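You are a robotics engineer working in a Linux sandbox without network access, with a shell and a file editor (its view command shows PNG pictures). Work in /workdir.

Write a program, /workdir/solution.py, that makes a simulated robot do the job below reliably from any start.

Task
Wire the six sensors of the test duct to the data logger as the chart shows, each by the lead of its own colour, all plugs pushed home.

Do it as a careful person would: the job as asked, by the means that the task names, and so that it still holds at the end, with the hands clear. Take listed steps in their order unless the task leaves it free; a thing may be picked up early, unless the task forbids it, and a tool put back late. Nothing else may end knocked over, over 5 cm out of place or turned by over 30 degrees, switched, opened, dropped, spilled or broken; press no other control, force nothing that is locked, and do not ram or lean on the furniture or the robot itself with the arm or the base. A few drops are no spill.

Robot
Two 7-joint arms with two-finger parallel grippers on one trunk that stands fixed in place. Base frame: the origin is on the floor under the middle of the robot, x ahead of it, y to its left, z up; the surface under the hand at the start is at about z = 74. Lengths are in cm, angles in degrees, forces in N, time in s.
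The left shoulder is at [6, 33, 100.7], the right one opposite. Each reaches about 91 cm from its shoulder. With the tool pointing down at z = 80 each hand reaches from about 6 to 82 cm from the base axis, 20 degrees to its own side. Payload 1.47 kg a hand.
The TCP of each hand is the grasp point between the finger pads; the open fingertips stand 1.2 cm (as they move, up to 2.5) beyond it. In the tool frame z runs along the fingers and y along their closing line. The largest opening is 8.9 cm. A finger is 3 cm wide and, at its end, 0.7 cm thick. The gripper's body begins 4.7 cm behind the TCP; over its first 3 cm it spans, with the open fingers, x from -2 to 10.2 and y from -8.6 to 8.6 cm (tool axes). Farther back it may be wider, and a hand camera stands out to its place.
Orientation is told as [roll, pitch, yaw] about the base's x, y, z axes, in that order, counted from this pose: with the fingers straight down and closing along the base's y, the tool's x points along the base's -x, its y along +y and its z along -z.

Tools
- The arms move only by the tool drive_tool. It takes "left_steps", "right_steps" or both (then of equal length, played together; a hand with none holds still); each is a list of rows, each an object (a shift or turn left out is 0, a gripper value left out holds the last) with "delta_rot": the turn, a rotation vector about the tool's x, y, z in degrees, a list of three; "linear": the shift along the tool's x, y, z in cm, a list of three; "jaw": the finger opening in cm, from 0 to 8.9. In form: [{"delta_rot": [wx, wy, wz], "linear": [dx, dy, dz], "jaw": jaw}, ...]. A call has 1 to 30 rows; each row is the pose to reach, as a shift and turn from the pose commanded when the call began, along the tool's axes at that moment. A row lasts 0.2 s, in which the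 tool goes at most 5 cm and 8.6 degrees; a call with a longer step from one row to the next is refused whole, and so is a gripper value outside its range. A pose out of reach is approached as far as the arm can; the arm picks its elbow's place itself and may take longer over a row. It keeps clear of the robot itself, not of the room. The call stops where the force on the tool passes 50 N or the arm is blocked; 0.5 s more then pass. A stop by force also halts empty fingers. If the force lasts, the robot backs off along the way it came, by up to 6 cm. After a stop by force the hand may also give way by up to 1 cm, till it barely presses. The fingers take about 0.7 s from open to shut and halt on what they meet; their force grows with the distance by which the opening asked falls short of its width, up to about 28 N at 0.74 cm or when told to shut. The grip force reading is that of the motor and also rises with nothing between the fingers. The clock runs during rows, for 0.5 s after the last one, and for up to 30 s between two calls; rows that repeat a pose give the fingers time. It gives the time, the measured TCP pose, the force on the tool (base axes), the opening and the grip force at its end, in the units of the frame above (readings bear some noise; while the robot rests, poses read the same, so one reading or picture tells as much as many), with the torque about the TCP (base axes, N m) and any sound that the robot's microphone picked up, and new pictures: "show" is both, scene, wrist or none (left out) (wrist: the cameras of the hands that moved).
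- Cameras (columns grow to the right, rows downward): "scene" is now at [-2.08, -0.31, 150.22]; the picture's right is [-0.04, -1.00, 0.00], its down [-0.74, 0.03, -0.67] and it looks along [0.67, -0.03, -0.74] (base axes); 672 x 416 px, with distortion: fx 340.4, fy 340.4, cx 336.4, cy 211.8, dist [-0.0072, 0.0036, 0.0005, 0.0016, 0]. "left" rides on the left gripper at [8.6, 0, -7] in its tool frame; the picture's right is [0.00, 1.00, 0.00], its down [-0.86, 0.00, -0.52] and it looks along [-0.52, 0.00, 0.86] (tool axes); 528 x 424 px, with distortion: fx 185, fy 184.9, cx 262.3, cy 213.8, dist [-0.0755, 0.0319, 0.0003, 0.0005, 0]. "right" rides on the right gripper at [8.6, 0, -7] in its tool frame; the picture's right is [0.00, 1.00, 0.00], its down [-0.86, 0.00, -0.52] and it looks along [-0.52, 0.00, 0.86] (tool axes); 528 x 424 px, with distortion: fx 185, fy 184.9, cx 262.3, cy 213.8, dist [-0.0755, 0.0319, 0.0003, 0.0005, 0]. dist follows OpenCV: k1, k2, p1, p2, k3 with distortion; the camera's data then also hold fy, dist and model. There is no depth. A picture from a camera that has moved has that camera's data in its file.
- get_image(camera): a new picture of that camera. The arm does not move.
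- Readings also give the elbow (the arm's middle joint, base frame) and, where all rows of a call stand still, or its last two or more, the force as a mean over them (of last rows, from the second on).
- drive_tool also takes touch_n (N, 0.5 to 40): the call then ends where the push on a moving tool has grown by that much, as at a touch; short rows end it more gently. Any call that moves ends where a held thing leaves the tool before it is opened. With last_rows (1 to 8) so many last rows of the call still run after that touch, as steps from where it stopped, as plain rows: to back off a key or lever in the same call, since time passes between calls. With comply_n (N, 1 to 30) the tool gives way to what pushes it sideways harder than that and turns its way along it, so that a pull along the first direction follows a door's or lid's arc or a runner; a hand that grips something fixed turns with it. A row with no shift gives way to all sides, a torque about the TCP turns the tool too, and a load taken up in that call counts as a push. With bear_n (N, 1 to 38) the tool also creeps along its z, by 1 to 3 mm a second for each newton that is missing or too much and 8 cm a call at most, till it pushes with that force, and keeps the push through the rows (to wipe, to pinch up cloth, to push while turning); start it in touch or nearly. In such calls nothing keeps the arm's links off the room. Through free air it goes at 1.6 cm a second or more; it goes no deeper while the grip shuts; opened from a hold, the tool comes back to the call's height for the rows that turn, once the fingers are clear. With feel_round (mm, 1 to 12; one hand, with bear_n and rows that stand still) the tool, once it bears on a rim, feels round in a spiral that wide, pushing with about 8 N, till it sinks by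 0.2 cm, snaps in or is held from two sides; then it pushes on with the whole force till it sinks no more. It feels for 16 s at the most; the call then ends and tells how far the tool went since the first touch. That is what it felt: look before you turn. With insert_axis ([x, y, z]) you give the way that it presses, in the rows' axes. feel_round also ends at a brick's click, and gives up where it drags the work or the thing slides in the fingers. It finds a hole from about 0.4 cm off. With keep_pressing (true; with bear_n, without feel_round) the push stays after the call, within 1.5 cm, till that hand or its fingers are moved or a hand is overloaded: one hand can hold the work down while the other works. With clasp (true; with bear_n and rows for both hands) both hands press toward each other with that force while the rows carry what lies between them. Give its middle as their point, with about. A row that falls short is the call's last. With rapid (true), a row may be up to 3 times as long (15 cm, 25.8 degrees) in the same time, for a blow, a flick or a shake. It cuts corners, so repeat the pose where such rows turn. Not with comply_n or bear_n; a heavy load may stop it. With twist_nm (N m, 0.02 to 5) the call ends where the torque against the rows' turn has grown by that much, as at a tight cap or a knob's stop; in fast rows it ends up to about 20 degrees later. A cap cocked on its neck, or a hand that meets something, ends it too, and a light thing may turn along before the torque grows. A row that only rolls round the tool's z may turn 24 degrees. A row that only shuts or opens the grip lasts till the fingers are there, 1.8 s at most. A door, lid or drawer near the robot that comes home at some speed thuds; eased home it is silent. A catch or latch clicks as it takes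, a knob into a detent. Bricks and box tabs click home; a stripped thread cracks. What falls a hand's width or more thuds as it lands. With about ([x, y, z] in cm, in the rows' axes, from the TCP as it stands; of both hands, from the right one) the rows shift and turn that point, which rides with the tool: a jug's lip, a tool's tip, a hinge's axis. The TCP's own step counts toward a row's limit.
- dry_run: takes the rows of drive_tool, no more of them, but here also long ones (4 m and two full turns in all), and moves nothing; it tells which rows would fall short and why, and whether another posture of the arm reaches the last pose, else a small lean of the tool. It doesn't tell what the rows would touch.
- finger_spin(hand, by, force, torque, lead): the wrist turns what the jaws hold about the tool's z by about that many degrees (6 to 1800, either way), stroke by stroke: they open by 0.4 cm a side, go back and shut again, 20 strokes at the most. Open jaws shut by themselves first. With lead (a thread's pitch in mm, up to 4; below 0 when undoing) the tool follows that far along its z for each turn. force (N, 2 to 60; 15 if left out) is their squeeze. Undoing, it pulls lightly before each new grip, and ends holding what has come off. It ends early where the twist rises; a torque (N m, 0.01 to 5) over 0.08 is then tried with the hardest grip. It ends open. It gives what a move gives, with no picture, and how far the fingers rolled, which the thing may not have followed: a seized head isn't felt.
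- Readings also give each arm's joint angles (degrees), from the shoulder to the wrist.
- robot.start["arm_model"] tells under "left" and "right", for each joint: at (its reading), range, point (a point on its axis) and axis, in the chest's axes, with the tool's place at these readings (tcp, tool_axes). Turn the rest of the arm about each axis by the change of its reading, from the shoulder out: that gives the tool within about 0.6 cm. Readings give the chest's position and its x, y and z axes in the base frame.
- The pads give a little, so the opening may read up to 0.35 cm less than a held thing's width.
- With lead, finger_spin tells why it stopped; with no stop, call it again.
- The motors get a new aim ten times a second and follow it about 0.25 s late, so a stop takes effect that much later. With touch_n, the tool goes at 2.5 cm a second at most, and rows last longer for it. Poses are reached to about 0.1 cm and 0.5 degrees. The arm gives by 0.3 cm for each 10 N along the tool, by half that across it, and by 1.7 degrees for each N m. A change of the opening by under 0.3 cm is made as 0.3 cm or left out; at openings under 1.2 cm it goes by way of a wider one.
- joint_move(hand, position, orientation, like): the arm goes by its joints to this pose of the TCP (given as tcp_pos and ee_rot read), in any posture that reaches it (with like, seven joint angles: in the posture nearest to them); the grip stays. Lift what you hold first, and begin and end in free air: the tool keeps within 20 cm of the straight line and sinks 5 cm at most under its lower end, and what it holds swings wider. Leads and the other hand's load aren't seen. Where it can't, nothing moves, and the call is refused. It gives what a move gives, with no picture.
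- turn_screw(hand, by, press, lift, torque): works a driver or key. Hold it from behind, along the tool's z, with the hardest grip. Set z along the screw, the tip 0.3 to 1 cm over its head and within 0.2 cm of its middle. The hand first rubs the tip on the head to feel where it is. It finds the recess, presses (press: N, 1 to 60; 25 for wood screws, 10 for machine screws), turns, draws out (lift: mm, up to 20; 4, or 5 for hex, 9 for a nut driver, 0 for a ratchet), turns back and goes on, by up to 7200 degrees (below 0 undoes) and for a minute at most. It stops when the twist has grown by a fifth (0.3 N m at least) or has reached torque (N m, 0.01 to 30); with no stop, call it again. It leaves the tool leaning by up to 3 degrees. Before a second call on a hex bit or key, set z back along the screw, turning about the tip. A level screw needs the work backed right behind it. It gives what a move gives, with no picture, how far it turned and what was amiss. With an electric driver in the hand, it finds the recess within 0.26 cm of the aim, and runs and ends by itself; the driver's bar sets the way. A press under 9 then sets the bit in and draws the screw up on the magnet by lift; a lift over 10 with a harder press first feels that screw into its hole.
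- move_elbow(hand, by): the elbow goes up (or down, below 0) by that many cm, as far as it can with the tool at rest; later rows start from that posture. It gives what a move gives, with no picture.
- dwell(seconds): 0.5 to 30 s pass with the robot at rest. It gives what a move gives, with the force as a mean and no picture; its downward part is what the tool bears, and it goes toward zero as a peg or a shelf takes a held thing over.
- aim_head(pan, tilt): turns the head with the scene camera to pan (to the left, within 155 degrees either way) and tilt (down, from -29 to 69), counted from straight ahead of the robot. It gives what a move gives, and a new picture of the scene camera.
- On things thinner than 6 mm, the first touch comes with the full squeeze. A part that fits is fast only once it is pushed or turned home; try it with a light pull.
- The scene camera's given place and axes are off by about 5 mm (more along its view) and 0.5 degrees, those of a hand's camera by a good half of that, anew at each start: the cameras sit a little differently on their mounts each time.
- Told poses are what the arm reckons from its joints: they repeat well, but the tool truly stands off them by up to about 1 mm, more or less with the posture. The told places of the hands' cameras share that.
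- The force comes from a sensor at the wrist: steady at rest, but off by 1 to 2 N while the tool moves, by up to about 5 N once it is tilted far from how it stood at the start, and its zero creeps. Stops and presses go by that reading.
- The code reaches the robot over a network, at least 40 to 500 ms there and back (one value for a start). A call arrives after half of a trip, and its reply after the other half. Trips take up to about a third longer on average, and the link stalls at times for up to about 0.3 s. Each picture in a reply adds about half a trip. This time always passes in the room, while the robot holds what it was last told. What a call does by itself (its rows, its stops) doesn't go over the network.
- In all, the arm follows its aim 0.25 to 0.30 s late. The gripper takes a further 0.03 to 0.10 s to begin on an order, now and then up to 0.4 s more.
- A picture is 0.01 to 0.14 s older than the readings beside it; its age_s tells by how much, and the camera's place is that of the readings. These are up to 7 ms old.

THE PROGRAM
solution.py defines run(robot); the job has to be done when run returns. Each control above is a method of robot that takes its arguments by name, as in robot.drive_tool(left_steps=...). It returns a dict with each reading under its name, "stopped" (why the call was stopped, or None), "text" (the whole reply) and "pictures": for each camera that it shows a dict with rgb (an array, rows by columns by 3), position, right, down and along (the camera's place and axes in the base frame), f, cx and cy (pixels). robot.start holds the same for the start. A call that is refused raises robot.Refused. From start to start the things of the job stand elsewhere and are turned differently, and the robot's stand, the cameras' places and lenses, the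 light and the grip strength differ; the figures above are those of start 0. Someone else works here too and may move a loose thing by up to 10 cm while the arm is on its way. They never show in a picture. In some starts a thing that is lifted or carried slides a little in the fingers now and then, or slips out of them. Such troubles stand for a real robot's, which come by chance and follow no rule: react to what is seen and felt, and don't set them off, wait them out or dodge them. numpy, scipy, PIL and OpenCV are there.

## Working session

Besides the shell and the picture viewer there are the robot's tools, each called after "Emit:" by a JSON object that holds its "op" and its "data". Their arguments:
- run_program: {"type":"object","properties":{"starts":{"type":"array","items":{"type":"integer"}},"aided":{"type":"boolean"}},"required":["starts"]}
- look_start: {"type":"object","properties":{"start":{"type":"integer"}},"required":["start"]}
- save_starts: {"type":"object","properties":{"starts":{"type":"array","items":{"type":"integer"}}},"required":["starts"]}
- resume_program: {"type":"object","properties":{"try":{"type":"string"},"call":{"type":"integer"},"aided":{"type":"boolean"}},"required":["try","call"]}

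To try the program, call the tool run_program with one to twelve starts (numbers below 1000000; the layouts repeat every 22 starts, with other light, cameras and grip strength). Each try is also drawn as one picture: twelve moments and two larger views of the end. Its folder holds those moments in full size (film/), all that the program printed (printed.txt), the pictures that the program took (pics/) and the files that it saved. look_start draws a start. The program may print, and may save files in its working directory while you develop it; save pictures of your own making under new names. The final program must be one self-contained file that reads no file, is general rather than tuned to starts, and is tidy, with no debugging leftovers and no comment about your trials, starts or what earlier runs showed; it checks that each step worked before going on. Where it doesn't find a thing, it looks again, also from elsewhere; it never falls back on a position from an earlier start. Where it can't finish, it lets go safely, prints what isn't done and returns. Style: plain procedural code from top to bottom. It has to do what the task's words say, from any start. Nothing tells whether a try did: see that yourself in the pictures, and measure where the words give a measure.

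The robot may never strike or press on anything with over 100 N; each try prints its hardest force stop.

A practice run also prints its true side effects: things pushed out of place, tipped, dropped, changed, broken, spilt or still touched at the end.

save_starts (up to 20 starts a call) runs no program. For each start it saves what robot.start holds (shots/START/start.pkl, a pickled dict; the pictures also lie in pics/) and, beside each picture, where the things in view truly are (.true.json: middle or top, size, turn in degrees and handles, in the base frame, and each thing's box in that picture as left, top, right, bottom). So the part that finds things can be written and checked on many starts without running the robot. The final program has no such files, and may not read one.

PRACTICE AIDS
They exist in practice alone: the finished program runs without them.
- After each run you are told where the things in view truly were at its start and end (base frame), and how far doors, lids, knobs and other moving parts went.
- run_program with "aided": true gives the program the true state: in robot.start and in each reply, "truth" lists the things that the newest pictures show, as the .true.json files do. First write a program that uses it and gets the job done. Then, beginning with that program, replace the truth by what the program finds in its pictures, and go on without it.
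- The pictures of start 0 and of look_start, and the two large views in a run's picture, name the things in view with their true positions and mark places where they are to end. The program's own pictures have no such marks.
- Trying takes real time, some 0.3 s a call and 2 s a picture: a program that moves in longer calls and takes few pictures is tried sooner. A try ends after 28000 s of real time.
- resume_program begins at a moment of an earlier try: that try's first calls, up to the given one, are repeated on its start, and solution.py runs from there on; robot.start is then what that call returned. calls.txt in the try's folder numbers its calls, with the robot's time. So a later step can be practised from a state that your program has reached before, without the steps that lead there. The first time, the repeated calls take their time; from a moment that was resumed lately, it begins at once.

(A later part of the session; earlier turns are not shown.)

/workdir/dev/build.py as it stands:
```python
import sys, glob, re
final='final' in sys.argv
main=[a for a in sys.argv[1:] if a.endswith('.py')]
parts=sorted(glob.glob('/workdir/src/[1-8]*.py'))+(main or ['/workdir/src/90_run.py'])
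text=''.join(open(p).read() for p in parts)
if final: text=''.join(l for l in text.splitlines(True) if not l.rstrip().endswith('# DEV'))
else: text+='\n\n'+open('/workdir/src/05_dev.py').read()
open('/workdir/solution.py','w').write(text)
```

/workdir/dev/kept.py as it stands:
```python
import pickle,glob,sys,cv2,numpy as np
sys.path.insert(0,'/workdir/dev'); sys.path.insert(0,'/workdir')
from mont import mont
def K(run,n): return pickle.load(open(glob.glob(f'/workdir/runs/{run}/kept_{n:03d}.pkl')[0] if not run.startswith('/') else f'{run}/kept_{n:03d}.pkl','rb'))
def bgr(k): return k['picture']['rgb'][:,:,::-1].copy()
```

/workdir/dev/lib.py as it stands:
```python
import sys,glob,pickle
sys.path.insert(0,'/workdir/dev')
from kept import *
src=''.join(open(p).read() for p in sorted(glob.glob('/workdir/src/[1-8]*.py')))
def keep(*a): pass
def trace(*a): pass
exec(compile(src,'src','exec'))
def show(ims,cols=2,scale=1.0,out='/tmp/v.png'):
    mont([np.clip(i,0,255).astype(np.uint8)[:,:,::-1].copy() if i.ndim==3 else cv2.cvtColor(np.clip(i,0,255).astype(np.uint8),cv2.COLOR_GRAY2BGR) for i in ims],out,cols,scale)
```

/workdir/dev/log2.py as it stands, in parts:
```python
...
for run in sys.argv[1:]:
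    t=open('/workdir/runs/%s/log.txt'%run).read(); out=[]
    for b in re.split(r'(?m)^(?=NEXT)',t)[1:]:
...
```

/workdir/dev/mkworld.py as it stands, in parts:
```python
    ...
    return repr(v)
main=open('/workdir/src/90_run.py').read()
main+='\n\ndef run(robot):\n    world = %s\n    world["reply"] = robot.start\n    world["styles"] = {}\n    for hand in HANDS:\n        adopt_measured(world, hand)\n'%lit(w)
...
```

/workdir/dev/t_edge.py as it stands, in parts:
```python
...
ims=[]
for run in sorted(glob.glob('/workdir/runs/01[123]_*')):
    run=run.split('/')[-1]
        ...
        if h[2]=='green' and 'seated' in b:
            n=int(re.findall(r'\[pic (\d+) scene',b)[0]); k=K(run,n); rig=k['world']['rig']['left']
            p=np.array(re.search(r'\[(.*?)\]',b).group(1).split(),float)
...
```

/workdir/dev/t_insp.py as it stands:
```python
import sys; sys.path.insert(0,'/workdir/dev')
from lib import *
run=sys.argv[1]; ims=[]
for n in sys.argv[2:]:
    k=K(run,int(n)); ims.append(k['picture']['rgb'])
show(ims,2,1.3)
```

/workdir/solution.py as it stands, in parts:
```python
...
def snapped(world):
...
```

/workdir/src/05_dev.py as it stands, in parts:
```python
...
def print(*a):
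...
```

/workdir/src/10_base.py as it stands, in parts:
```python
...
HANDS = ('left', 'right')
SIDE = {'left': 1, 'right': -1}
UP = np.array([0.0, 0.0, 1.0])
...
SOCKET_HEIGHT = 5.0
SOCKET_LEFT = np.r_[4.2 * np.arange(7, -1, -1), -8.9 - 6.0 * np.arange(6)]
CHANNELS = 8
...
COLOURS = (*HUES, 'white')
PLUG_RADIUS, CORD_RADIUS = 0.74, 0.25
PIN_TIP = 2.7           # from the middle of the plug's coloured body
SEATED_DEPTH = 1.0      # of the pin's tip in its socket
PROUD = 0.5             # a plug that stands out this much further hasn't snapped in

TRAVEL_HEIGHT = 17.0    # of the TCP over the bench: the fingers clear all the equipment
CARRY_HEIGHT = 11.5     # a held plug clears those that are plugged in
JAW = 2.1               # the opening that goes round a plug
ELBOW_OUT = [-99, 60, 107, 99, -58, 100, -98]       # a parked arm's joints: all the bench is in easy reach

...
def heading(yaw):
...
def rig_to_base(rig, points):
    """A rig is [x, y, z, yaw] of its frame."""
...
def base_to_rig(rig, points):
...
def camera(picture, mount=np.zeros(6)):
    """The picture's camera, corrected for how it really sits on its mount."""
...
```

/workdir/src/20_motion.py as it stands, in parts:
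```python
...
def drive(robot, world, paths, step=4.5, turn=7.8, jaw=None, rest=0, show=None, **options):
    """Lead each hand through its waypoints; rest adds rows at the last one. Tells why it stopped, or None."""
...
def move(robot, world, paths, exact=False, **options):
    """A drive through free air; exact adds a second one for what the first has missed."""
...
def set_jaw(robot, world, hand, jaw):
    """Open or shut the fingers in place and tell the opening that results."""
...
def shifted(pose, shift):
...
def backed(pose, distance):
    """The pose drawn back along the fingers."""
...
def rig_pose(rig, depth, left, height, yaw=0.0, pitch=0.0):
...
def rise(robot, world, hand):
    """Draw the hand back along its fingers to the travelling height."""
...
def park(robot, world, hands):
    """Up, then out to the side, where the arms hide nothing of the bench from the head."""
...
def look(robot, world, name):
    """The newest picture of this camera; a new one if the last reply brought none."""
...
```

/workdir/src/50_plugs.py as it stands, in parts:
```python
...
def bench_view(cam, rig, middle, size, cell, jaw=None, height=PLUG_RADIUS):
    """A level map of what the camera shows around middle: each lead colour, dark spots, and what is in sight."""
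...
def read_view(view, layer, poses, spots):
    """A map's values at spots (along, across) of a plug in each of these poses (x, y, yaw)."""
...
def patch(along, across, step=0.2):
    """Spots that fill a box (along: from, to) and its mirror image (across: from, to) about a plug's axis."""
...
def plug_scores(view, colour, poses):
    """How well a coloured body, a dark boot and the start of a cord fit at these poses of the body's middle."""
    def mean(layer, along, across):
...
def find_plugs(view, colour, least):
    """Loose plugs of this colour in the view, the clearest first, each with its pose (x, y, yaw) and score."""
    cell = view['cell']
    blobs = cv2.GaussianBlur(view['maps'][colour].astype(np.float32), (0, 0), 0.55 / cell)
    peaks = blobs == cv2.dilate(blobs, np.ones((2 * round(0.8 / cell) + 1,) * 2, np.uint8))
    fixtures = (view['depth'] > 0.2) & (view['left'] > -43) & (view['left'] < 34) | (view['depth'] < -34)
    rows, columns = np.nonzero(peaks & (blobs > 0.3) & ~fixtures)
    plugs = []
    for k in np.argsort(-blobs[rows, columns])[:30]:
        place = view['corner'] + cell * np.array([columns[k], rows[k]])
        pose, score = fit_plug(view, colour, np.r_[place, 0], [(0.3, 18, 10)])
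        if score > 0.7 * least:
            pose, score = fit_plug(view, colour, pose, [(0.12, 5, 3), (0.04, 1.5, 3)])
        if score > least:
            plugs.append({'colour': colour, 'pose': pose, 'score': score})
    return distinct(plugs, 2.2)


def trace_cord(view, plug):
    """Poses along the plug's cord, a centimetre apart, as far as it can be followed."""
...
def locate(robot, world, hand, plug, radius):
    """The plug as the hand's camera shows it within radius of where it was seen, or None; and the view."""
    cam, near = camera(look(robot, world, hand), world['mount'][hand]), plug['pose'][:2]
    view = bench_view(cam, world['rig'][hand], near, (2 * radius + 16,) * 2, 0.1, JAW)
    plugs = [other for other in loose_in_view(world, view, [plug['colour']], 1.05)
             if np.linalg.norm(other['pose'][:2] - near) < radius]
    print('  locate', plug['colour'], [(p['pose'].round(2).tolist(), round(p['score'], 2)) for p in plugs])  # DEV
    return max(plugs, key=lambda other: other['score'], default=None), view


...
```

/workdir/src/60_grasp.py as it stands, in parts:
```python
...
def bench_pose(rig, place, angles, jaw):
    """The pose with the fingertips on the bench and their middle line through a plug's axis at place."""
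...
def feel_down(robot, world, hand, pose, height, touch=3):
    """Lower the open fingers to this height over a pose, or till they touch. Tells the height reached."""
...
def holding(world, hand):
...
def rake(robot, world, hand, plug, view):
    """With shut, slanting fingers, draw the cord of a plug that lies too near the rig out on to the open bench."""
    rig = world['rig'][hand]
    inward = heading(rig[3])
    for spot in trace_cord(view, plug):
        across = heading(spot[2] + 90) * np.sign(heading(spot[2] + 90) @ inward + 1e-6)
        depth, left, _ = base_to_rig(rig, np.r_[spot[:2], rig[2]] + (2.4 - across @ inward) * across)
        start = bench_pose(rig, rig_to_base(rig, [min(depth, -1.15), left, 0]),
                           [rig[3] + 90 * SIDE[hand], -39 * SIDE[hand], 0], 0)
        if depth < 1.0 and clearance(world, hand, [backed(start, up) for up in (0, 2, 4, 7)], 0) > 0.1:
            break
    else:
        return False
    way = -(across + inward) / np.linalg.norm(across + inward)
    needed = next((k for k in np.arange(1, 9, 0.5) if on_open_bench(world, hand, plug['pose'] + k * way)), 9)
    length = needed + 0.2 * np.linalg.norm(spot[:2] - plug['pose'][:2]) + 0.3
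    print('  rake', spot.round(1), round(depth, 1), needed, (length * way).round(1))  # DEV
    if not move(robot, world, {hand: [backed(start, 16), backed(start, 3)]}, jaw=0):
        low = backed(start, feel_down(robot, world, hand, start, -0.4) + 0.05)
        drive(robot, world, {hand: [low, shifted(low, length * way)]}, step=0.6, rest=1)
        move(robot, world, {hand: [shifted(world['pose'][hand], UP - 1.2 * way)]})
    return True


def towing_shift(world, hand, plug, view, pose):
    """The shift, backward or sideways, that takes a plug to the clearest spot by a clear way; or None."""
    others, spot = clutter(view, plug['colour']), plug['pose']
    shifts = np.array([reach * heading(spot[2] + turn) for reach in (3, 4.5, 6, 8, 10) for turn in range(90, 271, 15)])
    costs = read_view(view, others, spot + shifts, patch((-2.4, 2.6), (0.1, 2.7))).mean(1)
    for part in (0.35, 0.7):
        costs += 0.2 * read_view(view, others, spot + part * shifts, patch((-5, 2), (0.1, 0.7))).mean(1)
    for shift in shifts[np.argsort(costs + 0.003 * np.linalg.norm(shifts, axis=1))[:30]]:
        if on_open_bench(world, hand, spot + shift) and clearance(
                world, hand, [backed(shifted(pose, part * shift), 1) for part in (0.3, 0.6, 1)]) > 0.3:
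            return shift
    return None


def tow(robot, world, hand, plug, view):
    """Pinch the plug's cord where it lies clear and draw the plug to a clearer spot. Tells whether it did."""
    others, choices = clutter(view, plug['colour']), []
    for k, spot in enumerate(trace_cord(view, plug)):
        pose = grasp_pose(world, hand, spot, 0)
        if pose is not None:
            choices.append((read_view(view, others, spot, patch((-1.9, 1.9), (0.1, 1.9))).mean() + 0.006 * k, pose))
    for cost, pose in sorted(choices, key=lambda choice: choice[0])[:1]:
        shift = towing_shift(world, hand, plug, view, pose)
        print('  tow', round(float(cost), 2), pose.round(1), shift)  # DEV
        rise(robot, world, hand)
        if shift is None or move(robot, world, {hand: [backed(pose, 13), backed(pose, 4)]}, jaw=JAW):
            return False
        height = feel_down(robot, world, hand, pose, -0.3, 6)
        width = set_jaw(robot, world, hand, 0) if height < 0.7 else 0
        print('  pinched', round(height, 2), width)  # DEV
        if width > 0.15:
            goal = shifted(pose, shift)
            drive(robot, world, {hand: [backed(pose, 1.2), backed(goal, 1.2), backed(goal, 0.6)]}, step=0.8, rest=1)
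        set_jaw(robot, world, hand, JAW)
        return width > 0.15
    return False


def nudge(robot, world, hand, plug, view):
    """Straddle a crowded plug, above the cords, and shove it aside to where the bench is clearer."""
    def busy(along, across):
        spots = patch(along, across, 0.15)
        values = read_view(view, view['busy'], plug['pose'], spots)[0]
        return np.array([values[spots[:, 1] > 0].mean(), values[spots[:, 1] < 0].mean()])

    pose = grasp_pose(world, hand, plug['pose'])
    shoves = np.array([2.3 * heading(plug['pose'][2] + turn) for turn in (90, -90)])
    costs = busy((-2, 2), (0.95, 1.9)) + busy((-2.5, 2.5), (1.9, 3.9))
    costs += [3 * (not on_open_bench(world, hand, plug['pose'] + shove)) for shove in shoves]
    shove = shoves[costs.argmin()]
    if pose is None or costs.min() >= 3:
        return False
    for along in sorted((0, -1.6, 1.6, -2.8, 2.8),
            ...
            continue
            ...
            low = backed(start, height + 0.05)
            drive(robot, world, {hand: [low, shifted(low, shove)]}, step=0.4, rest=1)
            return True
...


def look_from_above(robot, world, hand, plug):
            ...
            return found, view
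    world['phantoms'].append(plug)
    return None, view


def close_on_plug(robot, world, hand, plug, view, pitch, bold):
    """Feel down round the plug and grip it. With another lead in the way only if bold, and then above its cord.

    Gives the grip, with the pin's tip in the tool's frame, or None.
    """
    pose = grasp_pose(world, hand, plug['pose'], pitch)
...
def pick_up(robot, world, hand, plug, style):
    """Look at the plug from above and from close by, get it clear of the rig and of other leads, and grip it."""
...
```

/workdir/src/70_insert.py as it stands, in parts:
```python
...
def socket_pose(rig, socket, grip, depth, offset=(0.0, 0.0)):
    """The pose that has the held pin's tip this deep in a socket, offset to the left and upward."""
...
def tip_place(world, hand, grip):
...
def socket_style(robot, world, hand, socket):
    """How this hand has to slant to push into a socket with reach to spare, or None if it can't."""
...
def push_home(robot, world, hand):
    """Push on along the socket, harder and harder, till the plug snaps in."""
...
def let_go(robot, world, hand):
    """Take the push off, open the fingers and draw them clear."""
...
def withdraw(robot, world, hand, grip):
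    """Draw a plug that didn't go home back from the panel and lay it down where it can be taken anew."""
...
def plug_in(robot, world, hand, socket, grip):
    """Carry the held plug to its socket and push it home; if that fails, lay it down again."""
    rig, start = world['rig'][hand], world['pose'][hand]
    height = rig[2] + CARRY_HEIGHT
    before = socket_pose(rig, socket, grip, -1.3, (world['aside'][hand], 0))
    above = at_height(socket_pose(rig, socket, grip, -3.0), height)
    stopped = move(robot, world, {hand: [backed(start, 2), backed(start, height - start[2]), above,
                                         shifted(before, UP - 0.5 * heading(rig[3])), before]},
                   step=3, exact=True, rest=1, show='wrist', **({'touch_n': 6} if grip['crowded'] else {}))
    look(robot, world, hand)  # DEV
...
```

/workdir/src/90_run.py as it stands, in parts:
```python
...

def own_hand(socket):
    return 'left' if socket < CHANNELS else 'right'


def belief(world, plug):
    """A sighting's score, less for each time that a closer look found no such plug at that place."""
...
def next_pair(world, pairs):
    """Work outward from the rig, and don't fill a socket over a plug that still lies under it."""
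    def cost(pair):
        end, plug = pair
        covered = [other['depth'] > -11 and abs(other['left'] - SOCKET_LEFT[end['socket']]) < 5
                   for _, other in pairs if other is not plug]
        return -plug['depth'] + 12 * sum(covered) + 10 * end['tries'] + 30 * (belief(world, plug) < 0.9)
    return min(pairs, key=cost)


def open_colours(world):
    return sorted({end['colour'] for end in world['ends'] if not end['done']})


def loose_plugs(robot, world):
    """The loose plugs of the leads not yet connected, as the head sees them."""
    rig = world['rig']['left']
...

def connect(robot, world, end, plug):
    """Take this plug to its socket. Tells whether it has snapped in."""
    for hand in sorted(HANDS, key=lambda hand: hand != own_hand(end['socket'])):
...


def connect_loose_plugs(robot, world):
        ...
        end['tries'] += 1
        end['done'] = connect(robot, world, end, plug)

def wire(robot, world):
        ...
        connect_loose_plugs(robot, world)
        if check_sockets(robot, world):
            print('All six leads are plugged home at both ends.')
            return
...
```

View /tmp/v.png

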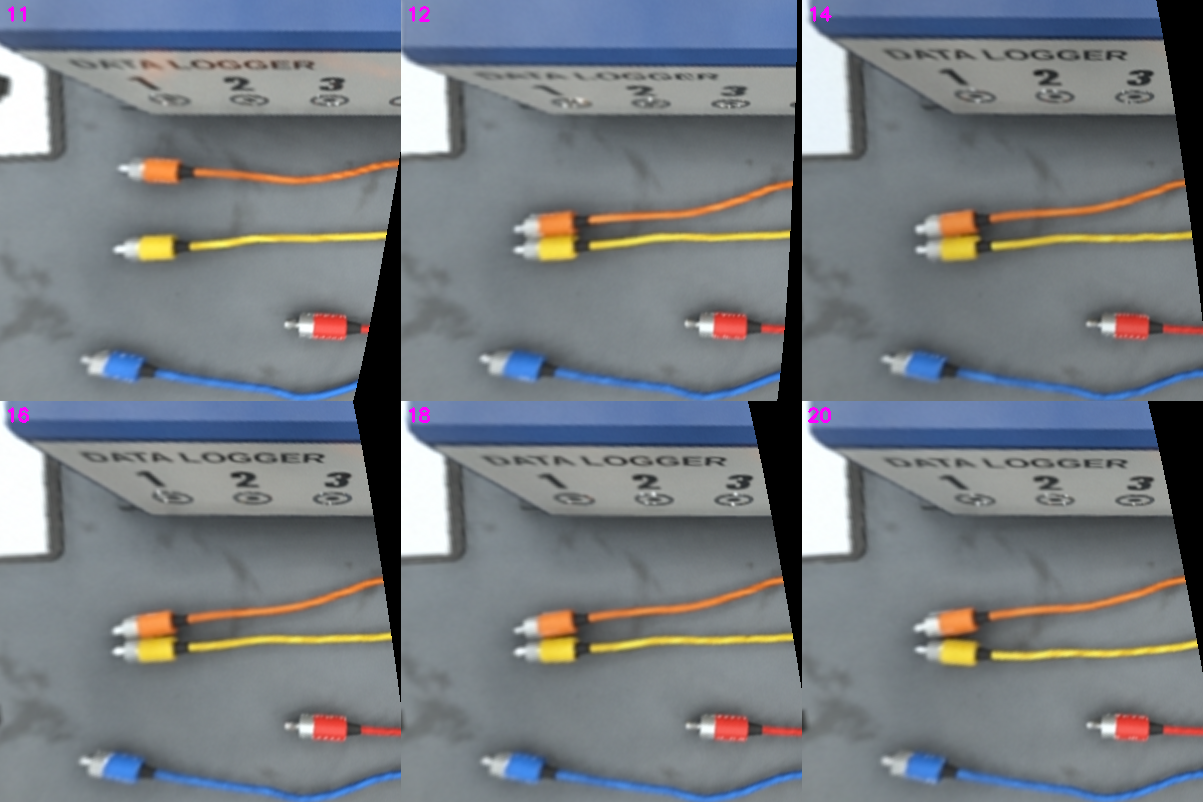

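```bash
cd /workdir; awk '/^NEXT 213 /{f=1} /^NEXT/&&!/^NEXT 213 /{f=0} f' runs/013_start4/log.txt | tail -22 | cut -c1-170 | sed 's/j \[[^]]*\]//'; python3 dev/t_insp.py 013_start4 37 38; python3 - <<'E'
import re,glob,numpy as np
for f in sorted(glob.glob('/workdir/runs/01[123]*/log.txt')):
    for b in re.split(r'(?m)^(?=NEXT)',open(f).read())[1:]:
        p=np.array(re.search(r'\[(.*?)\]',b).group(1).split(),float)
        m=re.search(r'locate \w+ \[\(\[(.*?)\]',b)
        if m:
            q=np.array(m.group(1).split(','),float)
            if np.linalg.norm(p[:2]-q[:2])>2: print(f.split('/')[-2],b.split('\n')[0],q)
E
```

```text
    291.2 r 69.06 -4.08 81.04 -0 0 -5 err -1.20 0.05 -0.04 1.7 F [-31.6, -10.4, 7.2] w 1.4  
  push [-2.56 -8.82  7.02] [-31.6 -10.4   7.2] False
    292.5 r 69.31 -4.08 81.04 -0 0 -5 err -1.33 0.05 -0.10 1.9 F [-33.6, -11.7, 7.1] w 1.4  
  push [-2.44 -8.82  6.96] [-33.6 -11.7   7.1] False
    293.9 r 69.56 -4.08 81.04 -0 0 -5 err -1.45 0.05 -0.15 2.1 F [-36.6, -13.0, 7.3] w 1.4  
  push [-2.31 -8.82  6.91] [-36.6 -13.    7.3] False
    295.2 r 69.81 -4.08 81.04 -0 0 -5 err -1.44 0.04 -0.23 2.2 F [-36.5, -12.7, 6.3] w 1.4  
  push [-2.05 -8.83  6.83] [-36.5 -12.7   6.3] False
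    296.6 r 70.06 -4.08 81.04 -0 0 -5 err -1.25 0.05 -0.30 1.9 F [-30.8, -9.7, 3.6] w 1.4  
  push [-1.61 -8.82  6.76] [-30.8  -9.7   3.6] False
    297.9 r 70.31 -4.08 81.04 -0 0 -5 err -1.48 0.06 -0.30 2.2 F [-35.7, -11.8, 5.1] w 1.4  
  push [-1.59 -8.81  6.76] [-35.7 -11.8   5.1] False
    299.3 r 70.56 -4.08 81.04 -0 0 -5 err -1.70 0.07 -0.30 2.5 F [-41.4, -14.6, 6.8] w 1.4  
  push [-1.56 -8.8   6.76] [-41.4 -14.6   6.8] False
    302.2 r 65.13 -4.07 81.04 -0 0 -5 err -0.03 0.02 0.10 0.4 F [0.2, 0.5, -0.4] w 1.4  
    306.9 r 55.62 -33.91 78.60 -77 0 -5 err 0.14 -0.06 0.15 0.1 F [0.1, 0.4, -0.3] w 1.4  
    309.6 r 55.66 -34.08 76.60 -77 0 -5 err 0.01 0.00 0.28 0.0 F [0.6, 0.2, 1.8] w 1.4  stopped in row 8 (right hand): the force on the 
    311.0 r 55.67 -34.08 76.88 -77 0 -5 err -0.05 0.00 -0.02 0.0 F [0.4, 0.2, -0.2] w 2.08  
    312.7 r 55.39 -32.88 91.00 -77 0 -5 err -0.11 0.02 -0.03 0.1 F [0.2, 0.7, -0.2] w 2.08  
    315.0 r 48.00 -60.00 102.00 -75 0 0 err 0.07 -0.07 -0.01 0.3 F [0.4, 0.0, -0.3] w 2.08  
  posture right [-100.1, 58.4, 105.8, 98.6, -55.9, 98.6, -99.2] None
  [pic 39 scene]
011_start2 NEXT 81 orange 6 [66.9 29.7 78.5] 1.27 11 [65.12 28.42 83.5 ]
011_start2 NEXT 260 yellow 0 [56.2 39.6 93.5] 1.24 5 [54.6  38.32 98.5 ]
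011_start2 NEXT 288 blue 3 [69.7 28.9 77. ] 1.17 4 [67.9  27.94 85.  ]
011_start2 NEXT 377 blue 3 [63.7 29.9 95. ] 1.02 4 [62.04 28.78 96.5 ]
011_start2 NEXT 621 blue 3 [64.3 29.9 87. ] 1.01 1 [62.48 28.9  95.  ]
011_start2 NEXT 948 blue 3 [64.5 29.6 16.5] 1.05 1 [62.68 28.7  93.5 ]
011_start2 NEXT 1035 blue 3 [64.7 29.7 14.5] 1.04 1 [62.82 28.7  93.5 ]
```

View /tmp/v.png

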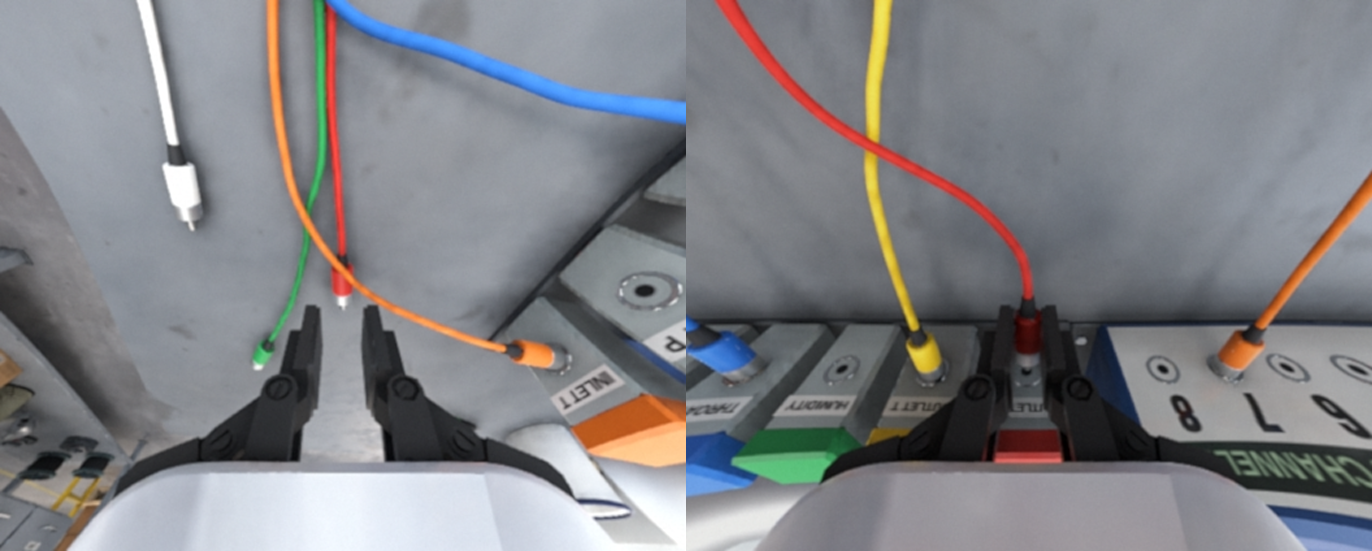

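```bash
cd /workdir; cp -r src dev/src_v13; python3 - <<'E'
import re
def sub(path, old, new):
    t=open(path).read(); assert t.count(old)==1,(path,old[:50],t.count(old)); open(path,'w').write(t.replace(old,new))

# --- plugs
sub('src/50_plugs.py',"""    fixtures = (view['depth'] > 0.2) & (view['left'] > -43) & (view['left'] < 34) | (view['depth'] < -34)
    rows, columns = np.nonzero(peaks & (blobs > 0.3) & ~fixtures)
""","""    before_rig = (view['left'] > -43) & (view['left'] < 34)
    free_bench = (view['depth'] < np.where(before_rig, 0.2, 2.0)) & (view['depth'] > -34)
    rows, columns = np.nonzero(peaks & (blobs > 0.3) & free_bench)
""")
sub('src/50_plugs.py',"[plug['colour']], 1.05)","[plug['colour']], 1.2)")

# --- rake
sub('src/60_grasp.py',"""    inward = heading(rig[3])
    for spot in trace_cord(view, plug):
        across""","""    inward, choices = heading(rig[3]), []
    for k, spot in enumerate(trace_cord(view, plug)):
        across""")
sub('src/60_grasp.py',"""            break
    else:
        return False
    way =""","""            choices.append((max(depth, -0.4) + 0.02 * k, spot, across, start))
    if not choices:
        return False
    cost, spot, across, start = min(choices, key=lambda choice: choice[0])
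    way =""")
sub('src/60_grasp.py',"round(depth, 1), needed,","round(cost, 1), needed,")
sub('src/60_grasp.py',"[low, shifted(low, length * way)]}, step=0.6, rest=1)","[low, shifted(low, length * way)]}, step=0.5, rest=1, touch_n=DRAG_LIMIT)")
# --- tow
sub('src/60_grasp.py',"""    shifts = np.array([reach * heading(spot[2] + turn) for reach in (3, 4.5, 6, 8, 10) for turn in range(90, 271, 15)])
""","""    shifts = np.array([reach * heading(spot[2] + turn) for reach in (3, 4.5, 6, 8, 10) for turn in range(90, 271, 15)])
""")
sub('src/60_grasp.py',"""    for shift in shifts[np.argsort(costs + 0.003 * np.linalg.norm(shifts, axis=1))[:30]]:""","""    for shift in shifts[np.argsort(costs + 0.003 * np.linalg.norm(shifts, axis=1))]:""")
sub('src/60_grasp.py',"""        if pose is not None:
            choices.append((read_view(view, others, spot, patch((-1.9, 1.9), (0.1, 1.9))).mean() + 0.006 * k, pose))
    for cost, pose in sorted(choices, key=lambda choice: choice[0])[:1]:
        shift = towing_shift(world, hand, plug, view, pose)
        print('  tow', round(float(cost), 2), pose.round(1), shift)  # DEV
        rise(robot, world, hand)
        if shift is None or move(robot, world, {hand: [backed(pose, 13), backed(pose, 4)]}, jaw=JAW):
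            return False
        height = feel_down(robot, world, hand, pose, -0.3, 6)
        width = set_jaw(robot, world, hand, 0) if height < 0.7 else 0
        print('  pinched', round(height, 2), width)  # DEV
        if width > 0.15:
            goal = shifted(pose, shift)
            drive(robot, world, {hand: [backed(pose, 1.2), backed(goal, 1.2), backed(goal, 0.6)]}, step=0.8, rest=1)
        set_jaw(robot, world, hand, JAW)
        return width > 0.15
    return False
""","""        if pose is not None and abs(pose[4]) <= 10:
            beside = read_view(view, others, spot, patch((-1.9, 1.9), (0.1, 1.9))).mean()
            choices.append((beside + 0.006 * k + 0.002 * abs(pose[4]), pose))
    if not choices:
        return False
    cost, pose = min(choices, key=lambda choice: choice[0])
    shift = towing_shift(world, hand, plug, view, pose)
    print('  tow', round(float(cost), 2), pose.round(1), shift)  # DEV
    rise(robot, world, hand)
    if shift is None or move(robot, world, {hand: [backed(pose, 13), backed(pose, 4)]}, jaw=JAW):
        return False
    height = feel_down(robot, world, hand, pose, -0.3, 6)
    width = set_jaw(robot, world, hand, 0) if height < 0.7 else 0
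    print('  pinched', round(height, 2), width)  # DEV
    if width > 0.15:
        goal = shifted(pose, shift)
        drive(robot, world, {hand: [backed(pose, 1.2), backed(goal, 1.2), backed(goal, 0.6)]},
              step=0.5, rest=1, touch_n=DRAG_LIMIT)
    set_jaw(robot, world, hand, JAW)
    return width > 0.15
""")
sub('src/60_grasp.py',"[low, shifted(low, shove)]}, step=0.4, rest=1)","[low, shifted(low, shove)]}, step=0.4, rest=1, touch_n=DRAG_LIMIT)")
sub('src/10_base.py',"PLUG_RADIUS, CORD_RADIUS = 0.74, 0.25","PLUG_RADIUS = 0.74")
sub('src/10_base.py',"ELBOW_OUT =","DRAG_LIMIT = 10         # N: more than this means that a cord has caught on something\nELBOW_OUT =")

# --- carry
sub('src/70_insert.py',"""    height = rig[2] + CARRY_HEIGHT
    before""","""    height = rig[2] + CARRY_HEIGHT
    from_edge = max(0, -21 - base_to_rig(rig, start[:3])[0]) * heading(rig[3])
    lift = [backed(start, 2), shifted(backed(start, 4), from_edge), shifted(backed(start, height - start[2]), from_edge)]
    before""")
sub('src/70_insert.py',"""    stopped = move(robot, world, {hand: [backed(start, 2), backed(start, height - start[2]), above,
                                         shifted(before, UP - 0.5 * heading(rig[3])), before]},
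""","""    stopped = move(robot, world, {hand: lift + [above, shifted(before, UP - 0.5 * heading(rig[3])), before]},
""")

# --- order
sub('src/90_run.py','''    """Work outward from the rig, and don't fill a socket over a plug that still lies under it."""
    def cost(pair):
        end, plug = pair
        covered = [other['depth'] > -11 and abs(other['left'] - SOCKET_LEFT[end['socket']]) < 5
                   for _, other in pairs if other is not plug]
        return -plug['depth'] + 12 * sum(covered) + 10 * end['tries'] + 30 * (belief(world, plug) < 0.9)
''','''    """Work outward from the rig, and don't fill a socket over a plug that still lies under it.

    A lead near the bench's edge begins with the end that leaves less slack, lest a loop drag the other end off.
    """
    def slack(end, plug):
        return (plug['left'] - SOCKET_LEFT[end['socket']]) * SIDE[own_hand(end['socket'])]

    def cost(pair):
        end, plug = pair
        covered = [other['depth'] > -11 and abs(other['left'] - SOCKET_LEFT[end['socket']]) < 5
                   for _, other in pairs if other is not plug]
        second = plug['depth'] < -14 and any(other[0]['colour'] == end['colour'] and slack(*other) < slack(*pair)
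                                             for other in pairs)
        return -plug['depth'] + 12 * sum(covered) + 15 * second + 10 * end['tries'] + 30 * (belief(world, plug) < 0.9)
''')
E
cat > src/80_check.py <<'E'


# ---------------------------------------------------------------- checking the sockets

def own_hand(socket):
    return 'left' if socket < CHANNELS else 'right'


def seated_gap(cam, rig, end):
    """How far the plug in this socket is from home, or None if the picture shows no such plug there."""
    home = rig_to_base(rig, [SEATED_DEPTH - PIN_TIP, SOCKET_LEFT[end['socket']], 0])
    view = bench_view(cam, rig, home, (20, 20), 0.1, JAW, SOCKET_HEIGHT)
    gaps, asides, turns = (grid.ravel() for grid in np.meshgrid(np.arange(-0.4, 1.9, 0.05),
                                                                np.linspace(-0.3, 0.3, 5), np.linspace(-10, 10, 5)))
    places = home - gaps[:, None] * heading(rig[3]) + asides[:, None] * heading(rig[3] + 90)
    scores = plug_scores(view, end['colour'], np.c_[places[:, :2], rig[3] + turns])
    print('  check', end['colour'], end['socket'], round(gaps[scores.argmax()], 2), round(scores.max(), 2))  # DEV
    return gaps[scores.argmax()] if scores.max() > 0.75 else None


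def inspect(robot, world, end):
    """Look down on a socket, if need be from two places, and tell how far its plug is from home, or None."""
    hand = own_hand(end['socket'])
    rig = world['rig'][hand]
    for aside in (1, 6):
        pose = rig_pose(rig, -4, SOCKET_LEFT[end['socket']] + aside * SIDE[hand], TRAVEL_HEIGHT, 0, -12)
        move(robot, world, {hand: [pose]}, jaw=JAW, rest=1, show='wrist')
        gap = seated_gap(camera(look(robot, world, hand), world['mount'][hand]), rig, end)
        end['gap'] = gap  # DEV
        if gap is not None:
            break
    return gap


def reseat(robot, world, end, gap):
    """Grip a plug that sits in its socket, and push it home or else take it out. Tells whether it is home."""
    hand = own_hand(end['socket'])
    rig, style = world['rig'][hand], socket_style(robot, world, hand, end['socket'])
    if style is None:
        return False
    spare = rig_to_base(rig, [-14, SOCKET_LEFT[end['socket']], 0])
    grip = {**style, 'from': bench_pose(rig, spare, [rig[3], 0, style['pitch']], JAW)}
    pose = socket_pose(rig, end['socket'], grip, SEATED_DEPTH - gap, (world['aside'][hand], 0))
    home = False
    if not move(robot, world, {hand: [backed(pose, 11), backed(pose, 4)]}, jaw=JAW) \
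            and feel_down(robot, world, hand, pose, 0) < 0.4:
        set_jaw(robot, world, hand, 0)
        home = holding(world, hand) and (push_home(robot, world, hand) or gap < PROUD)
        print('  reseat', round(gap, 2), home, tip_place(world, hand, grip).round(2))  # DEV
        if not home:
            withdraw(robot, world, hand, grip)
    let_go(robot, world, hand)
    return home


def check_socket(robot, world, end):
    """Tells whether this plug has snapped in and is seen to be home; if not, pushes one that is there home."""
    gap = inspect(robot, world, end)
    if end['done'] and gap is not None and gap < PROUD:
        return True
    end['done'] = gap is not None and reseat(robot, world, end, gap)
    return False


def check_sockets(robot, world):
    """Tells whether all twelve plugs are home; puts right, or marks as open, those that aren't."""
    results = []
    for hand in HANDS:
        ends = sorted((end for end in world['ends'] if own_hand(end['socket']) == hand), key=lambda end: end['socket'])
        results += [check_socket(robot, world, end) for end in ends]
        park(robot, world, [hand])
    return all(results)
E
python3 - <<'E'
def sub(path, old, new):
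    t=open(path).read(); assert t.count(old)==1,(path,old[:50],t.count(old)); open(path,'w').write(t.replace(old,new))
sub('/workdir/src/90_run.py','''def own_hand(socket):
    return 'left' if socket < CHANNELS else 'right'


''','')
sub('/workdir/src/90_run.py','''    """Take this plug to its socket. Tells whether it has snapped in."""''','''    """Take this plug to its socket and note whether it has snapped in."""''')
sub('/workdir/src/90_run.py','''        return False
    grip = pick_up(robot, world, hand, plug, style)
    done = bool(grip) and plug_in(robot, world, hand, end['socket'], grip)
    park(robot, world, [hand])
    return done
''','''        world['phantoms'].append(plug)
        return
    grip = pick_up(robot, world, hand, plug, style)
    end['done'] = bool(grip) and plug_in(robot, world, hand, end['socket'], grip)
    park(robot, world, [hand])
    if grip and not end['done']:
        check_socket(robot, world, end)
        park(robot, world, [own_hand(end['socket'])])
''')
sub('/workdir/src/90_run.py',"        end['done'] = connect(robot, world, end, plug)","        connect(robot, world, end, plug)")
E
cat > dev/t_gap2.py <<'E'
import sys,re,io,contextlib; sys.path.insert(0,'/workdir/dev')
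from lib import *
G=[]
for run in sorted(glob.glob('/workdir/runs/01[123]_*')):
    run=run.split('/')[-1]; t=open('/workdir/runs/%s/log.txt'%run).read()
    i=t.index('  check'); ns=[int(n) for n in re.findall(r'\[pic (\d+) ',t[:i])[-2:]]; ns+=[ns[1]+1,ns[1]+2]
    st=(SOCKET_LEFT[1:3].mean(), SOCKET_LEFT[5:7].mean(),SOCKET_LEFT[9], SOCKET_LEFT[12])
    for j,n in enumerate(ns):
        k=K(run,n); w=k['world']; h=k['name']
        for e in w['ends']:
            if own_hand(e['socket'])==h and abs(SOCKET_LEFT[e['socket']]-st[j])<6.5:
                f=io.StringIO()
                with contextlib.redirect_stdout(f): seated_gap(camera(k['picture'],w['mount'][h]),w['rig'][h],e)
                g,s=map(float,f.getvalue().split()[-2:]); G.append((g,s,e['done'],abs(SOCKET_LEFT[e['socket']]-st[j])))
                if s<1.15 or abs(g)>0.2: print(run,e['colour'],e['socket'],e['done'],g,s)
G=np.array(G); d=G[G[:,2]==1]; print(len(d),np.percentile(d[:,0],[0,5,50,95,100]),np.percentile(d[:,1],[0,5,50]))
E
python3 dev/t_gap2.py
```

```text
011_start2 yellow 0 True 0.4 1.64
011_start2 blue 3 False -0.35 0.29
012_start2 red 8 True -0.25 1.42
012_start2 yellow 9 True -0.25 1.44
013_start1 green 5 False -0.35 0.3
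013_start1 white 12 True -0.05 1.1
262 [-0.25 -0.1  -0.    0.1   0.4 ] [1.1  1.28 1.42]
```

```bash
cd /workdir; ls runs/011_start2 | grep -v kept; grep "check yellow 0" runs/011_start2/log.txt; grep -n "check red 2" -B4 runs/011_start2/log.txt | grep pic; ls runs/011_start2/film | head -20
```

```text
calls.txt
film
film.png
log.txt
pics
printed.txt
solution.py
  check yellow 0 0.4 1.64
  check yellow 0 0.45 1.62
  check yellow 0 0.35 1.57
1235-  [pic 160 left]
1237-  [pic 161 left]
1272-  [pic 171 left]
1274-  [pic 172 left]
1309-  [pic 182 left]
1311-  [pic 183 left]
00_0s.png
01_41s.png
02_113s.png
03_170s.png
04_288s.png
05_444s.png
06_557s.png
07_655s.png
08_824s.png
09_948s.png
10_1168s.png
11_1246s.png
```

```bash
cd /workdir; python3 - <<'E'
import sys; sys.path.insert(0,'/workdir/dev')
from lib import *
k=K('011_start2',160); im=k['picture']['rgb'][120:260,150:400]
show([cv2.resize(im,None,fx=4,fy=4,interpolation=cv2.INTER_CUBIC)],1)
E
awk '/^NEXT 260 /{f=1} /^NEXT/&&!/^NEXT 260 /{f=0} f' runs/011_start2/log.txt | grep -v "^    " | cut -c1-120
```

```text
NEXT 260 yellow 0 [56.2 39.6 93.5] 1.24 5
  [pic 40 left]
  locate yellow [([54.6, 38.32, 98.5], 1.78)]
  [pic 41 left]
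  locate yellow [([54.52, 38.4, 98.0], 1.89)]
  grasp [54.56 38.09 76.67 98.    0.   -5.  ] beside 0.0
  touched 0.03 crowded False
  width 1.41 [0.1 0.3 0.3]
  [pic 42 left]
  face 0.06 [ 0.1 -0.4 -0.2] True
  probe [-0.  0.] 0.38 [-8.1  0.2  2.3]
  push [-1.89 29.43  7.05] [-9.5  0.8  2.5] True
  seated left 0 [0.97 0.02 0.09]
  [pic 43 scene]
```

View /tmp/v.png

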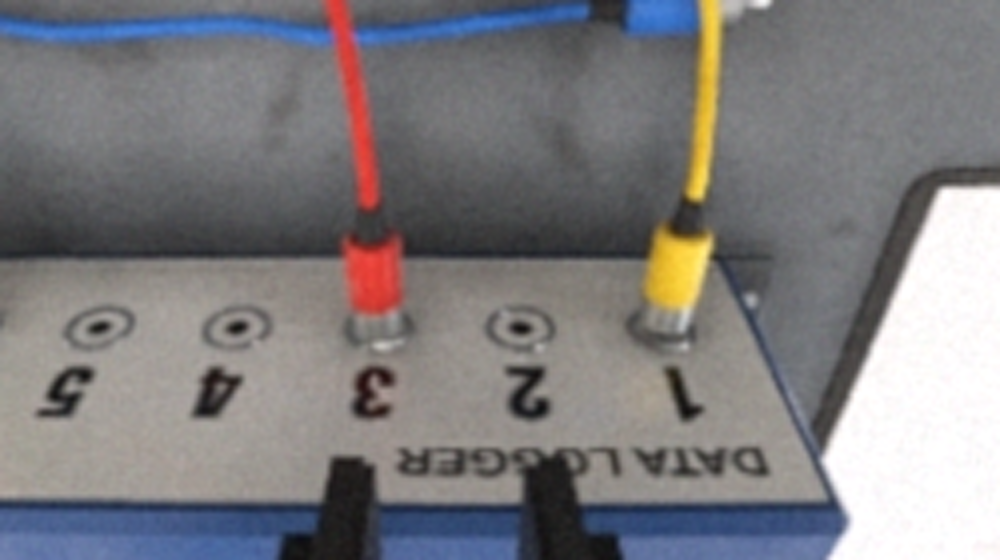

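```bash
cd /workdir; python3 dev/build.py; cat >> solution.py <<'E'

_real_push = push_home
_count = [0]
def push_home(robot, world, hand):
    _count[0] += 1
    if _count[0] == 1:
        print('  SKIP push, claim done', snapped(world)); return True
    if _count[0] == 2:
        print('  SKIP push, let go', snapped(world)); let_go(robot, world, hand); world['skip'] = True; return False
    return _real_push(robot, world, hand)
_real_withdraw = withdraw
def withdraw(robot, world, hand, grip):
    if world.pop('skip', False): return
    _real_withdraw(robot, world, hand, grip)
_real_wiring = read_wiring
def read_wiring(robot, world):
    return [e for e in _real_wiring(robot, world) if e['colour'] in ('yellow', 'white')]
E
```

```text
(no output)
```

Emit:
{"op": "run_program", "data": {"starts": [18,19], "aided": true}}

```text
start 18: the program ran to its end; ended at 204 s after 114 calls; force stops 0; side effects: none; picture: runs/014_start18/film.png
truly, at the start (base frame, cm): red lead middle [44.3, -12.2, 74.4]; red plug middle [45.6, 23.2, 74.7], turned 0.0 degrees; red plug middle [44.0, -47.7, 74.7], turned -180.0 degrees; yellow lead middle [58.5, -21.1, 74.4]; yellow plug middle [47.7, 13.0, 74.7], turned 38.0 degrees; yellow plug middle [63.1, -57.3, 74.7], turned -173.0 degrees; green lead middle [34.7, -5.2, 74.3]; green plug middle [34.5, 32.2, 74.7], turned -179.0 degrees; green plug middle [35.0, -42.5, 74.7], turned 0.0 degrees; blue lead middle [45.0, -4.0, 74.4]; blue plug middle [42.0, 31.1, 74.7], turned 177.0 degrees; blue plug middle [47.8, -39.0, 74.7], turned 8.0 degrees; white lead middle [38.1, -12.5, 74.3]; white plug middle [37.8, 24.0, 74.7], turned 1.0 degrees; white plug middle [38.5, -49.1, 74.7], turned -179.0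 degrees; orange lead middle [53.5, -1.1, 74.3]
truly, at the end (base frame, cm): red lead middle [44.5, -12.1, 74.4]; red plug middle [45.6, 23.4, 74.7], turned -2.0 degrees; red plug middle [44.0, -47.8, 74.7], turned -180.0 degrees; yellow lead middle [52.9, -6.8, 76.0]; yellow plug middle [64.3, 19.3, 78.9], turned -95.0 degrees; yellow plug middle [64.0, -25.0, 79.0], turned -87.0 degrees; green lead middle [34.7, -5.2, 74.3]; green plug middle [34.5, 32.2, 74.7], turned -179.0 degrees; green plug middle [35.0, -42.5, 74.7], turned 0.0 degrees; blue lead middle [44.9, -3.9, 74.4]; blue plug middle [42.0, 31.2, 74.7], turned 177.0 degrees; blue plug middle [47.8, -39.1, 74.7], turned 8.0 degrees; white lead middle [49.1, -21.9, 75.8]; white plug middle [64.5, -10.1, 79.0], turned -91.0 degrees; white plug middle [64.4, -43.0, 79.0], turned -97.0 degrees; orange lead middle [53.0, -1.0, 74.3]
DONE 4 tries 4 gaps [0.15, 0.35, -0.15, 0.05]

start 19: the program ran to its end; ended at 198 s after 105 calls; force stops 0; side effects: none; picture: runs/014_start19/film.png
truly, at the start (base frame, cm): red lead middle [41.7, 10.5, 74.4]; red plug middle [36.8, 45.7, 74.7], turned -171.0 degrees; red plug middle [45.7, -24.7, 74.7], turned 1.0 degrees; yellow lead middle [57.4, 6.8, 74.3]; yellow plug middle [56.9, 43.3, 74.7], turned -179.0 degrees; yellow plug middle [58.0, -29.8, 74.7], turned 1.0 degrees; green lead middle [43.2, -9.6, 74.3]; green plug middle [31.1, 25.3, 74.5], turned 22.0 degrees; green plug middle [49.0, -46.4, 74.7], turned -173.0 degrees; blue lead middle [60.0, -0.1, 74.3]; blue plug middle [59.7, 35.7, 74.7], turned 0.0 degrees; blue plug middle [60.3, -35.9, 74.7], turned -6.0 degrees; white lead middle [44.3, -3.5, 74.4]; white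 plug middle [42.1, 32.3, 74.7], turned 17.0 degrees; white plug middle [42.5, -39.8, 74.7], turned -179.0 degrees; orange lead middle [53.1, 13.7, 74.3]
truly, at the end (base frame, cm): red lead middle [41.7, 10.3, 74.4]; red plug middle [36.8, 45.7, 74.7], turned -171.0 degrees; red plug middle [45.6, -25.1, 74.7], turned -1.0 degrees; yellow lead middle [54.0, 9.6, 75.9]; yellow plug middle [64.5, 34.3, 79.0], turned -89.0 degrees; yellow plug middle [63.9, -10.0, 79.0], turned 89.0 degrees; green lead middle [43.2, -9.6, 74.4]; green plug middle [31.1, 25.3, 74.5], turned 22.0 degrees; green plug middle [49.0, -46.4, 74.7], turned -173.0 degrees; blue lead middle [60.1, -0.1, 74.3]; blue plug middle [59.7, 35.7, 74.7], turned 0.0 degrees; blue plug middle [60.3, -35.9, 74.7], turned 0.0 degrees; white lead middle [46.9, -10.3, 75.8]; white plug middle [64.5, 4.9, 79.0], turned -89.0 degrees; white plug middle [64.4, -28.0, 79.0], turned -94.0 degrees; orange lead middle [52.7, 13.7, 74.3]
DONE 4 tries 4 gaps [-0.05, 0.45, 0.05, 0.05]
```

```bash
cd /workdir; for s in 18 19; do grep -E "NEXT|SKIP|check|reseat|push|probe|seated|face" runs/014_start$s/log.txt | cut -c1-100; grep -B3 "check yellow 9" runs/014_start$s/log.txt | grep pic; done; python3 dev/t_insp.py 014_start19 0 1
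```

```text
NEXT 36 yellow 9 [ 63.4 -57.2 -80. ] 1.1 4
  face -0.04 [-0.2 -0.5 -0.4] True
  probe [0. 0.] 0.52 [-7.7 -1.7  0.6]
  SKIP push, claim done False
  seated right 9 [ 0.48 -0.01  0.05]
NEXT 60 yellow 0 [ 46.9  12.4 121. ] 1.14 3
  face 0.02 [0.1 0.1 0. ] True
  probe [0. 0.] 0.41 [-7.1  1.5  0.8]
  SKIP push, let go False
  check yellow 0 0.65 1.53
  push [-2.58 29.34  6.76] [-11.    1.1   3. ] False
  push [-2.27 29.35  6.76] [-9.1 -0.8  2.1] True
  reseat 0.65 True [ 0.73 29.34  5.  ]
NEXT 125 white 12 [ 38.5 -49.  -88. ] 1.42 2
  face 0.09 [ 0.4 -0.6 -2.6] True
  probe [-0.  0.] 0.39 [-7.1 -1.  -5.1]
  push [ -2.03 -32.93   6.89] [-9.  -1.  -4.8] True
  seated right 12 [ 1.01 -0.04 -0.16]
NEXT 152 white 7 [37.3 18.3 96.5] 1.53 1
  face 0.36 [ 0.1 -0.8  0.1] True
  probe [0. 0.] 0.23 [-9.4  2.1  1.3]
  push [-2.26  0.36  7.08] [-16.    6.1   3.4] False
  push [-1.85  0.39  7.07] [-12.8   4.6   2.2] True
  seated left 7 [ 1.13 -0.03  0.06]
  check yellow 0 0.15 1.46
  check white 7 -0.15 1.12
  check yellow 9 0.35 1.39
  check white 12 0.05 1.21
  [pic 31 right]
NEXT 35 yellow 9 [ 58.8 -29.2 -85. ] 1.14 4
  face 0.27 [ 1.   0.2 -0.8] True
  probe [0. 0.] 0.3 [-9.  -2.9  0.8]
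  SKIP push, claim done False
  seated right 9 [ 0.57  0.03 -0.  ]
NEXT 66 yellow 0 [56.6 41.5 88.5] 1.13 3
  face 0.43 [ 1.7 -0.7 -0.6] True
  probe [0. 0.] 0.25 [-12.2   0.8   3.8]
  SKIP push, let go False
  check yellow 0 0.45 1.58
  push [-2.43 29.36  6.85] [-13.4   0.    3.5] False
  push [-2.15 29.39  6.84] [-13.7   0.7   3.5] False
  push [-1.94 29.38  6.82] [-14.1   0.2   4. ] True
  reseat 0.45 True [ 1.06 29.39  5.06]
NEXT 113 white 12 [ 43.4 -39.2 -88. ] 1.48 2
  face 0.09 [-0.5  0.  -1.9] True
  probe [0.02 0.  ] 0.34 [-12.2  -2.2  -0.1]
  push [ -2.06 -32.88   7.1 ] [-11.9  -2.4   0. ] True
  seated right 12 [ 0.92 -0.    0.02]
NEXT 144 white 7 [ 42.8  30.8 106.5] 1.38 1
  face 0.22 [ 0.7 -0.9 -0.6] True
  probe [0. 0.] 0.33 [-7.5  1.9 -0.1]
  push [-2.12 -0.06  7.1 ] [-10.3   2.7   0.6] False
  push [-1.96 -0.07  7.11] [-13.3   3.4   1.3] True
  seated left 7 [ 1.06 -0.06  0.02]
  check yellow 0 -0.05 1.55
  check white 7 0.05 1.01
  check yellow 9 0.45 1.54
  check white 12 0.05 1.52
  [pic 29 right]
```

```bash
cd /workdir; python3 - <<'E'
def sub(path, old, new):
    t=open(path).read(); assert t.count(old)==1,(path,old[:50],t.count(old)); open(path,'w').write(t.replace(old,new))
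sub('src/10_base.py',"PROUD = 0.5             # a plug that stands out this much further hasn't snapped in","PROUD = 0.28            # a plug that seems to stand out this much further may not have snapped in")
sub('src/80_check.py',"(push_home(robot, world, hand) or gap < PROUD)","(push_home(robot, world, hand) or (end['done'] and gap < 2 * PROUD))")
sub('src/80_check.py','''    """Tells whether this plug has snapped in and is seen to be home; if not, pushes one that is there home."""
    gap = inspect(robot, world, end)
    if end['done'] and gap is not None and gap < PROUD:
        return True
    end['done'] = gap is not None and reseat(robot, world, end, gap)
    return False
''','''    """Note whether this socket's plug is home; one that is there but in doubt is pushed again."""
    gap = inspect(robot, world, end)
    end['done'] = gap is not None and ((end['done'] and gap < PROUD) or reseat(robot, world, end, gap))
''')
sub('src/80_check.py','''    """Tells whether all twelve plugs are home; puts right, or marks as open, those that aren't."""
    results = []
    for hand in HANDS:
        ends = sorted((end for end in world['ends'] if own_hand(end['socket']) == hand), key=lambda end: end['socket'])
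        results += [check_socket(robot, world, end) for end in ends]
        park(robot, world, [hand])
    return all(results)
''','''    for hand in HANDS:
        for end in sorted(world['ends'], key=lambda end: end['socket']):
            if own_hand(end['socket']) == hand:
                check_socket(robot, world, end)
        park(robot, world, [hand])
''')
sub('src/90_run.py','''        if check_sockets(robot, world):
''','''        check_sockets(robot, world)
        if not open_colours(world):
''')
E
cat > dev/t_gap3.py <<'E'
import sys,re,io,contextlib; sys.path.insert(0,'/workdir/dev')
from lib import *
G={c:[] for c in COLOURS}
for run in sorted(glob.glob('/workdir/runs/01[123]_*')):
    run=run.split('/')[-1]; t=open('/workdir/runs/%s/log.txt'%run).read()
    i=t.index('  check'); ns=[int(n) for n in re.findall(r'\[pic (\d+) ',t[:i])[-2:]]
    for n,s in zip(ns,(1,4)):
        k=K(run,n); w=k['world']; h=k['name']
        for c in COLOURS:
            f=io.StringIO()
            with contextlib.redirect_stdout(f): seated_gap(camera(k['picture'],w['mount'][h]),w['rig'][h],{'colour':c,'socket':s})
            G[c].append(float(f.getvalue().split()[-1]))
for c in G: print(c,np.sort(G[c])[-5:])
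E
python3 dev/t_gap3.py; python3 dev/build.py
```

```text
red [0.31 0.31 0.31 0.32 0.33]
orange [0.31 0.31 0.31 0.31 0.33]
yellow [0.31 0.31 0.31 0.32 0.33]
green [0.31 0.31 0.31 0.32 0.33]
blue [0.31 0.31 0.31 0.32 0.33]
white [0.31 0.32 0.33 0.33 0.34]
```

```bash
cd /workdir; sed -i 's/if scores.max() > 0.75 else None/if scores.max() > 0.65 else None/' src/80_check.py; python3 dev/build.py
```

```text
(no output)
```

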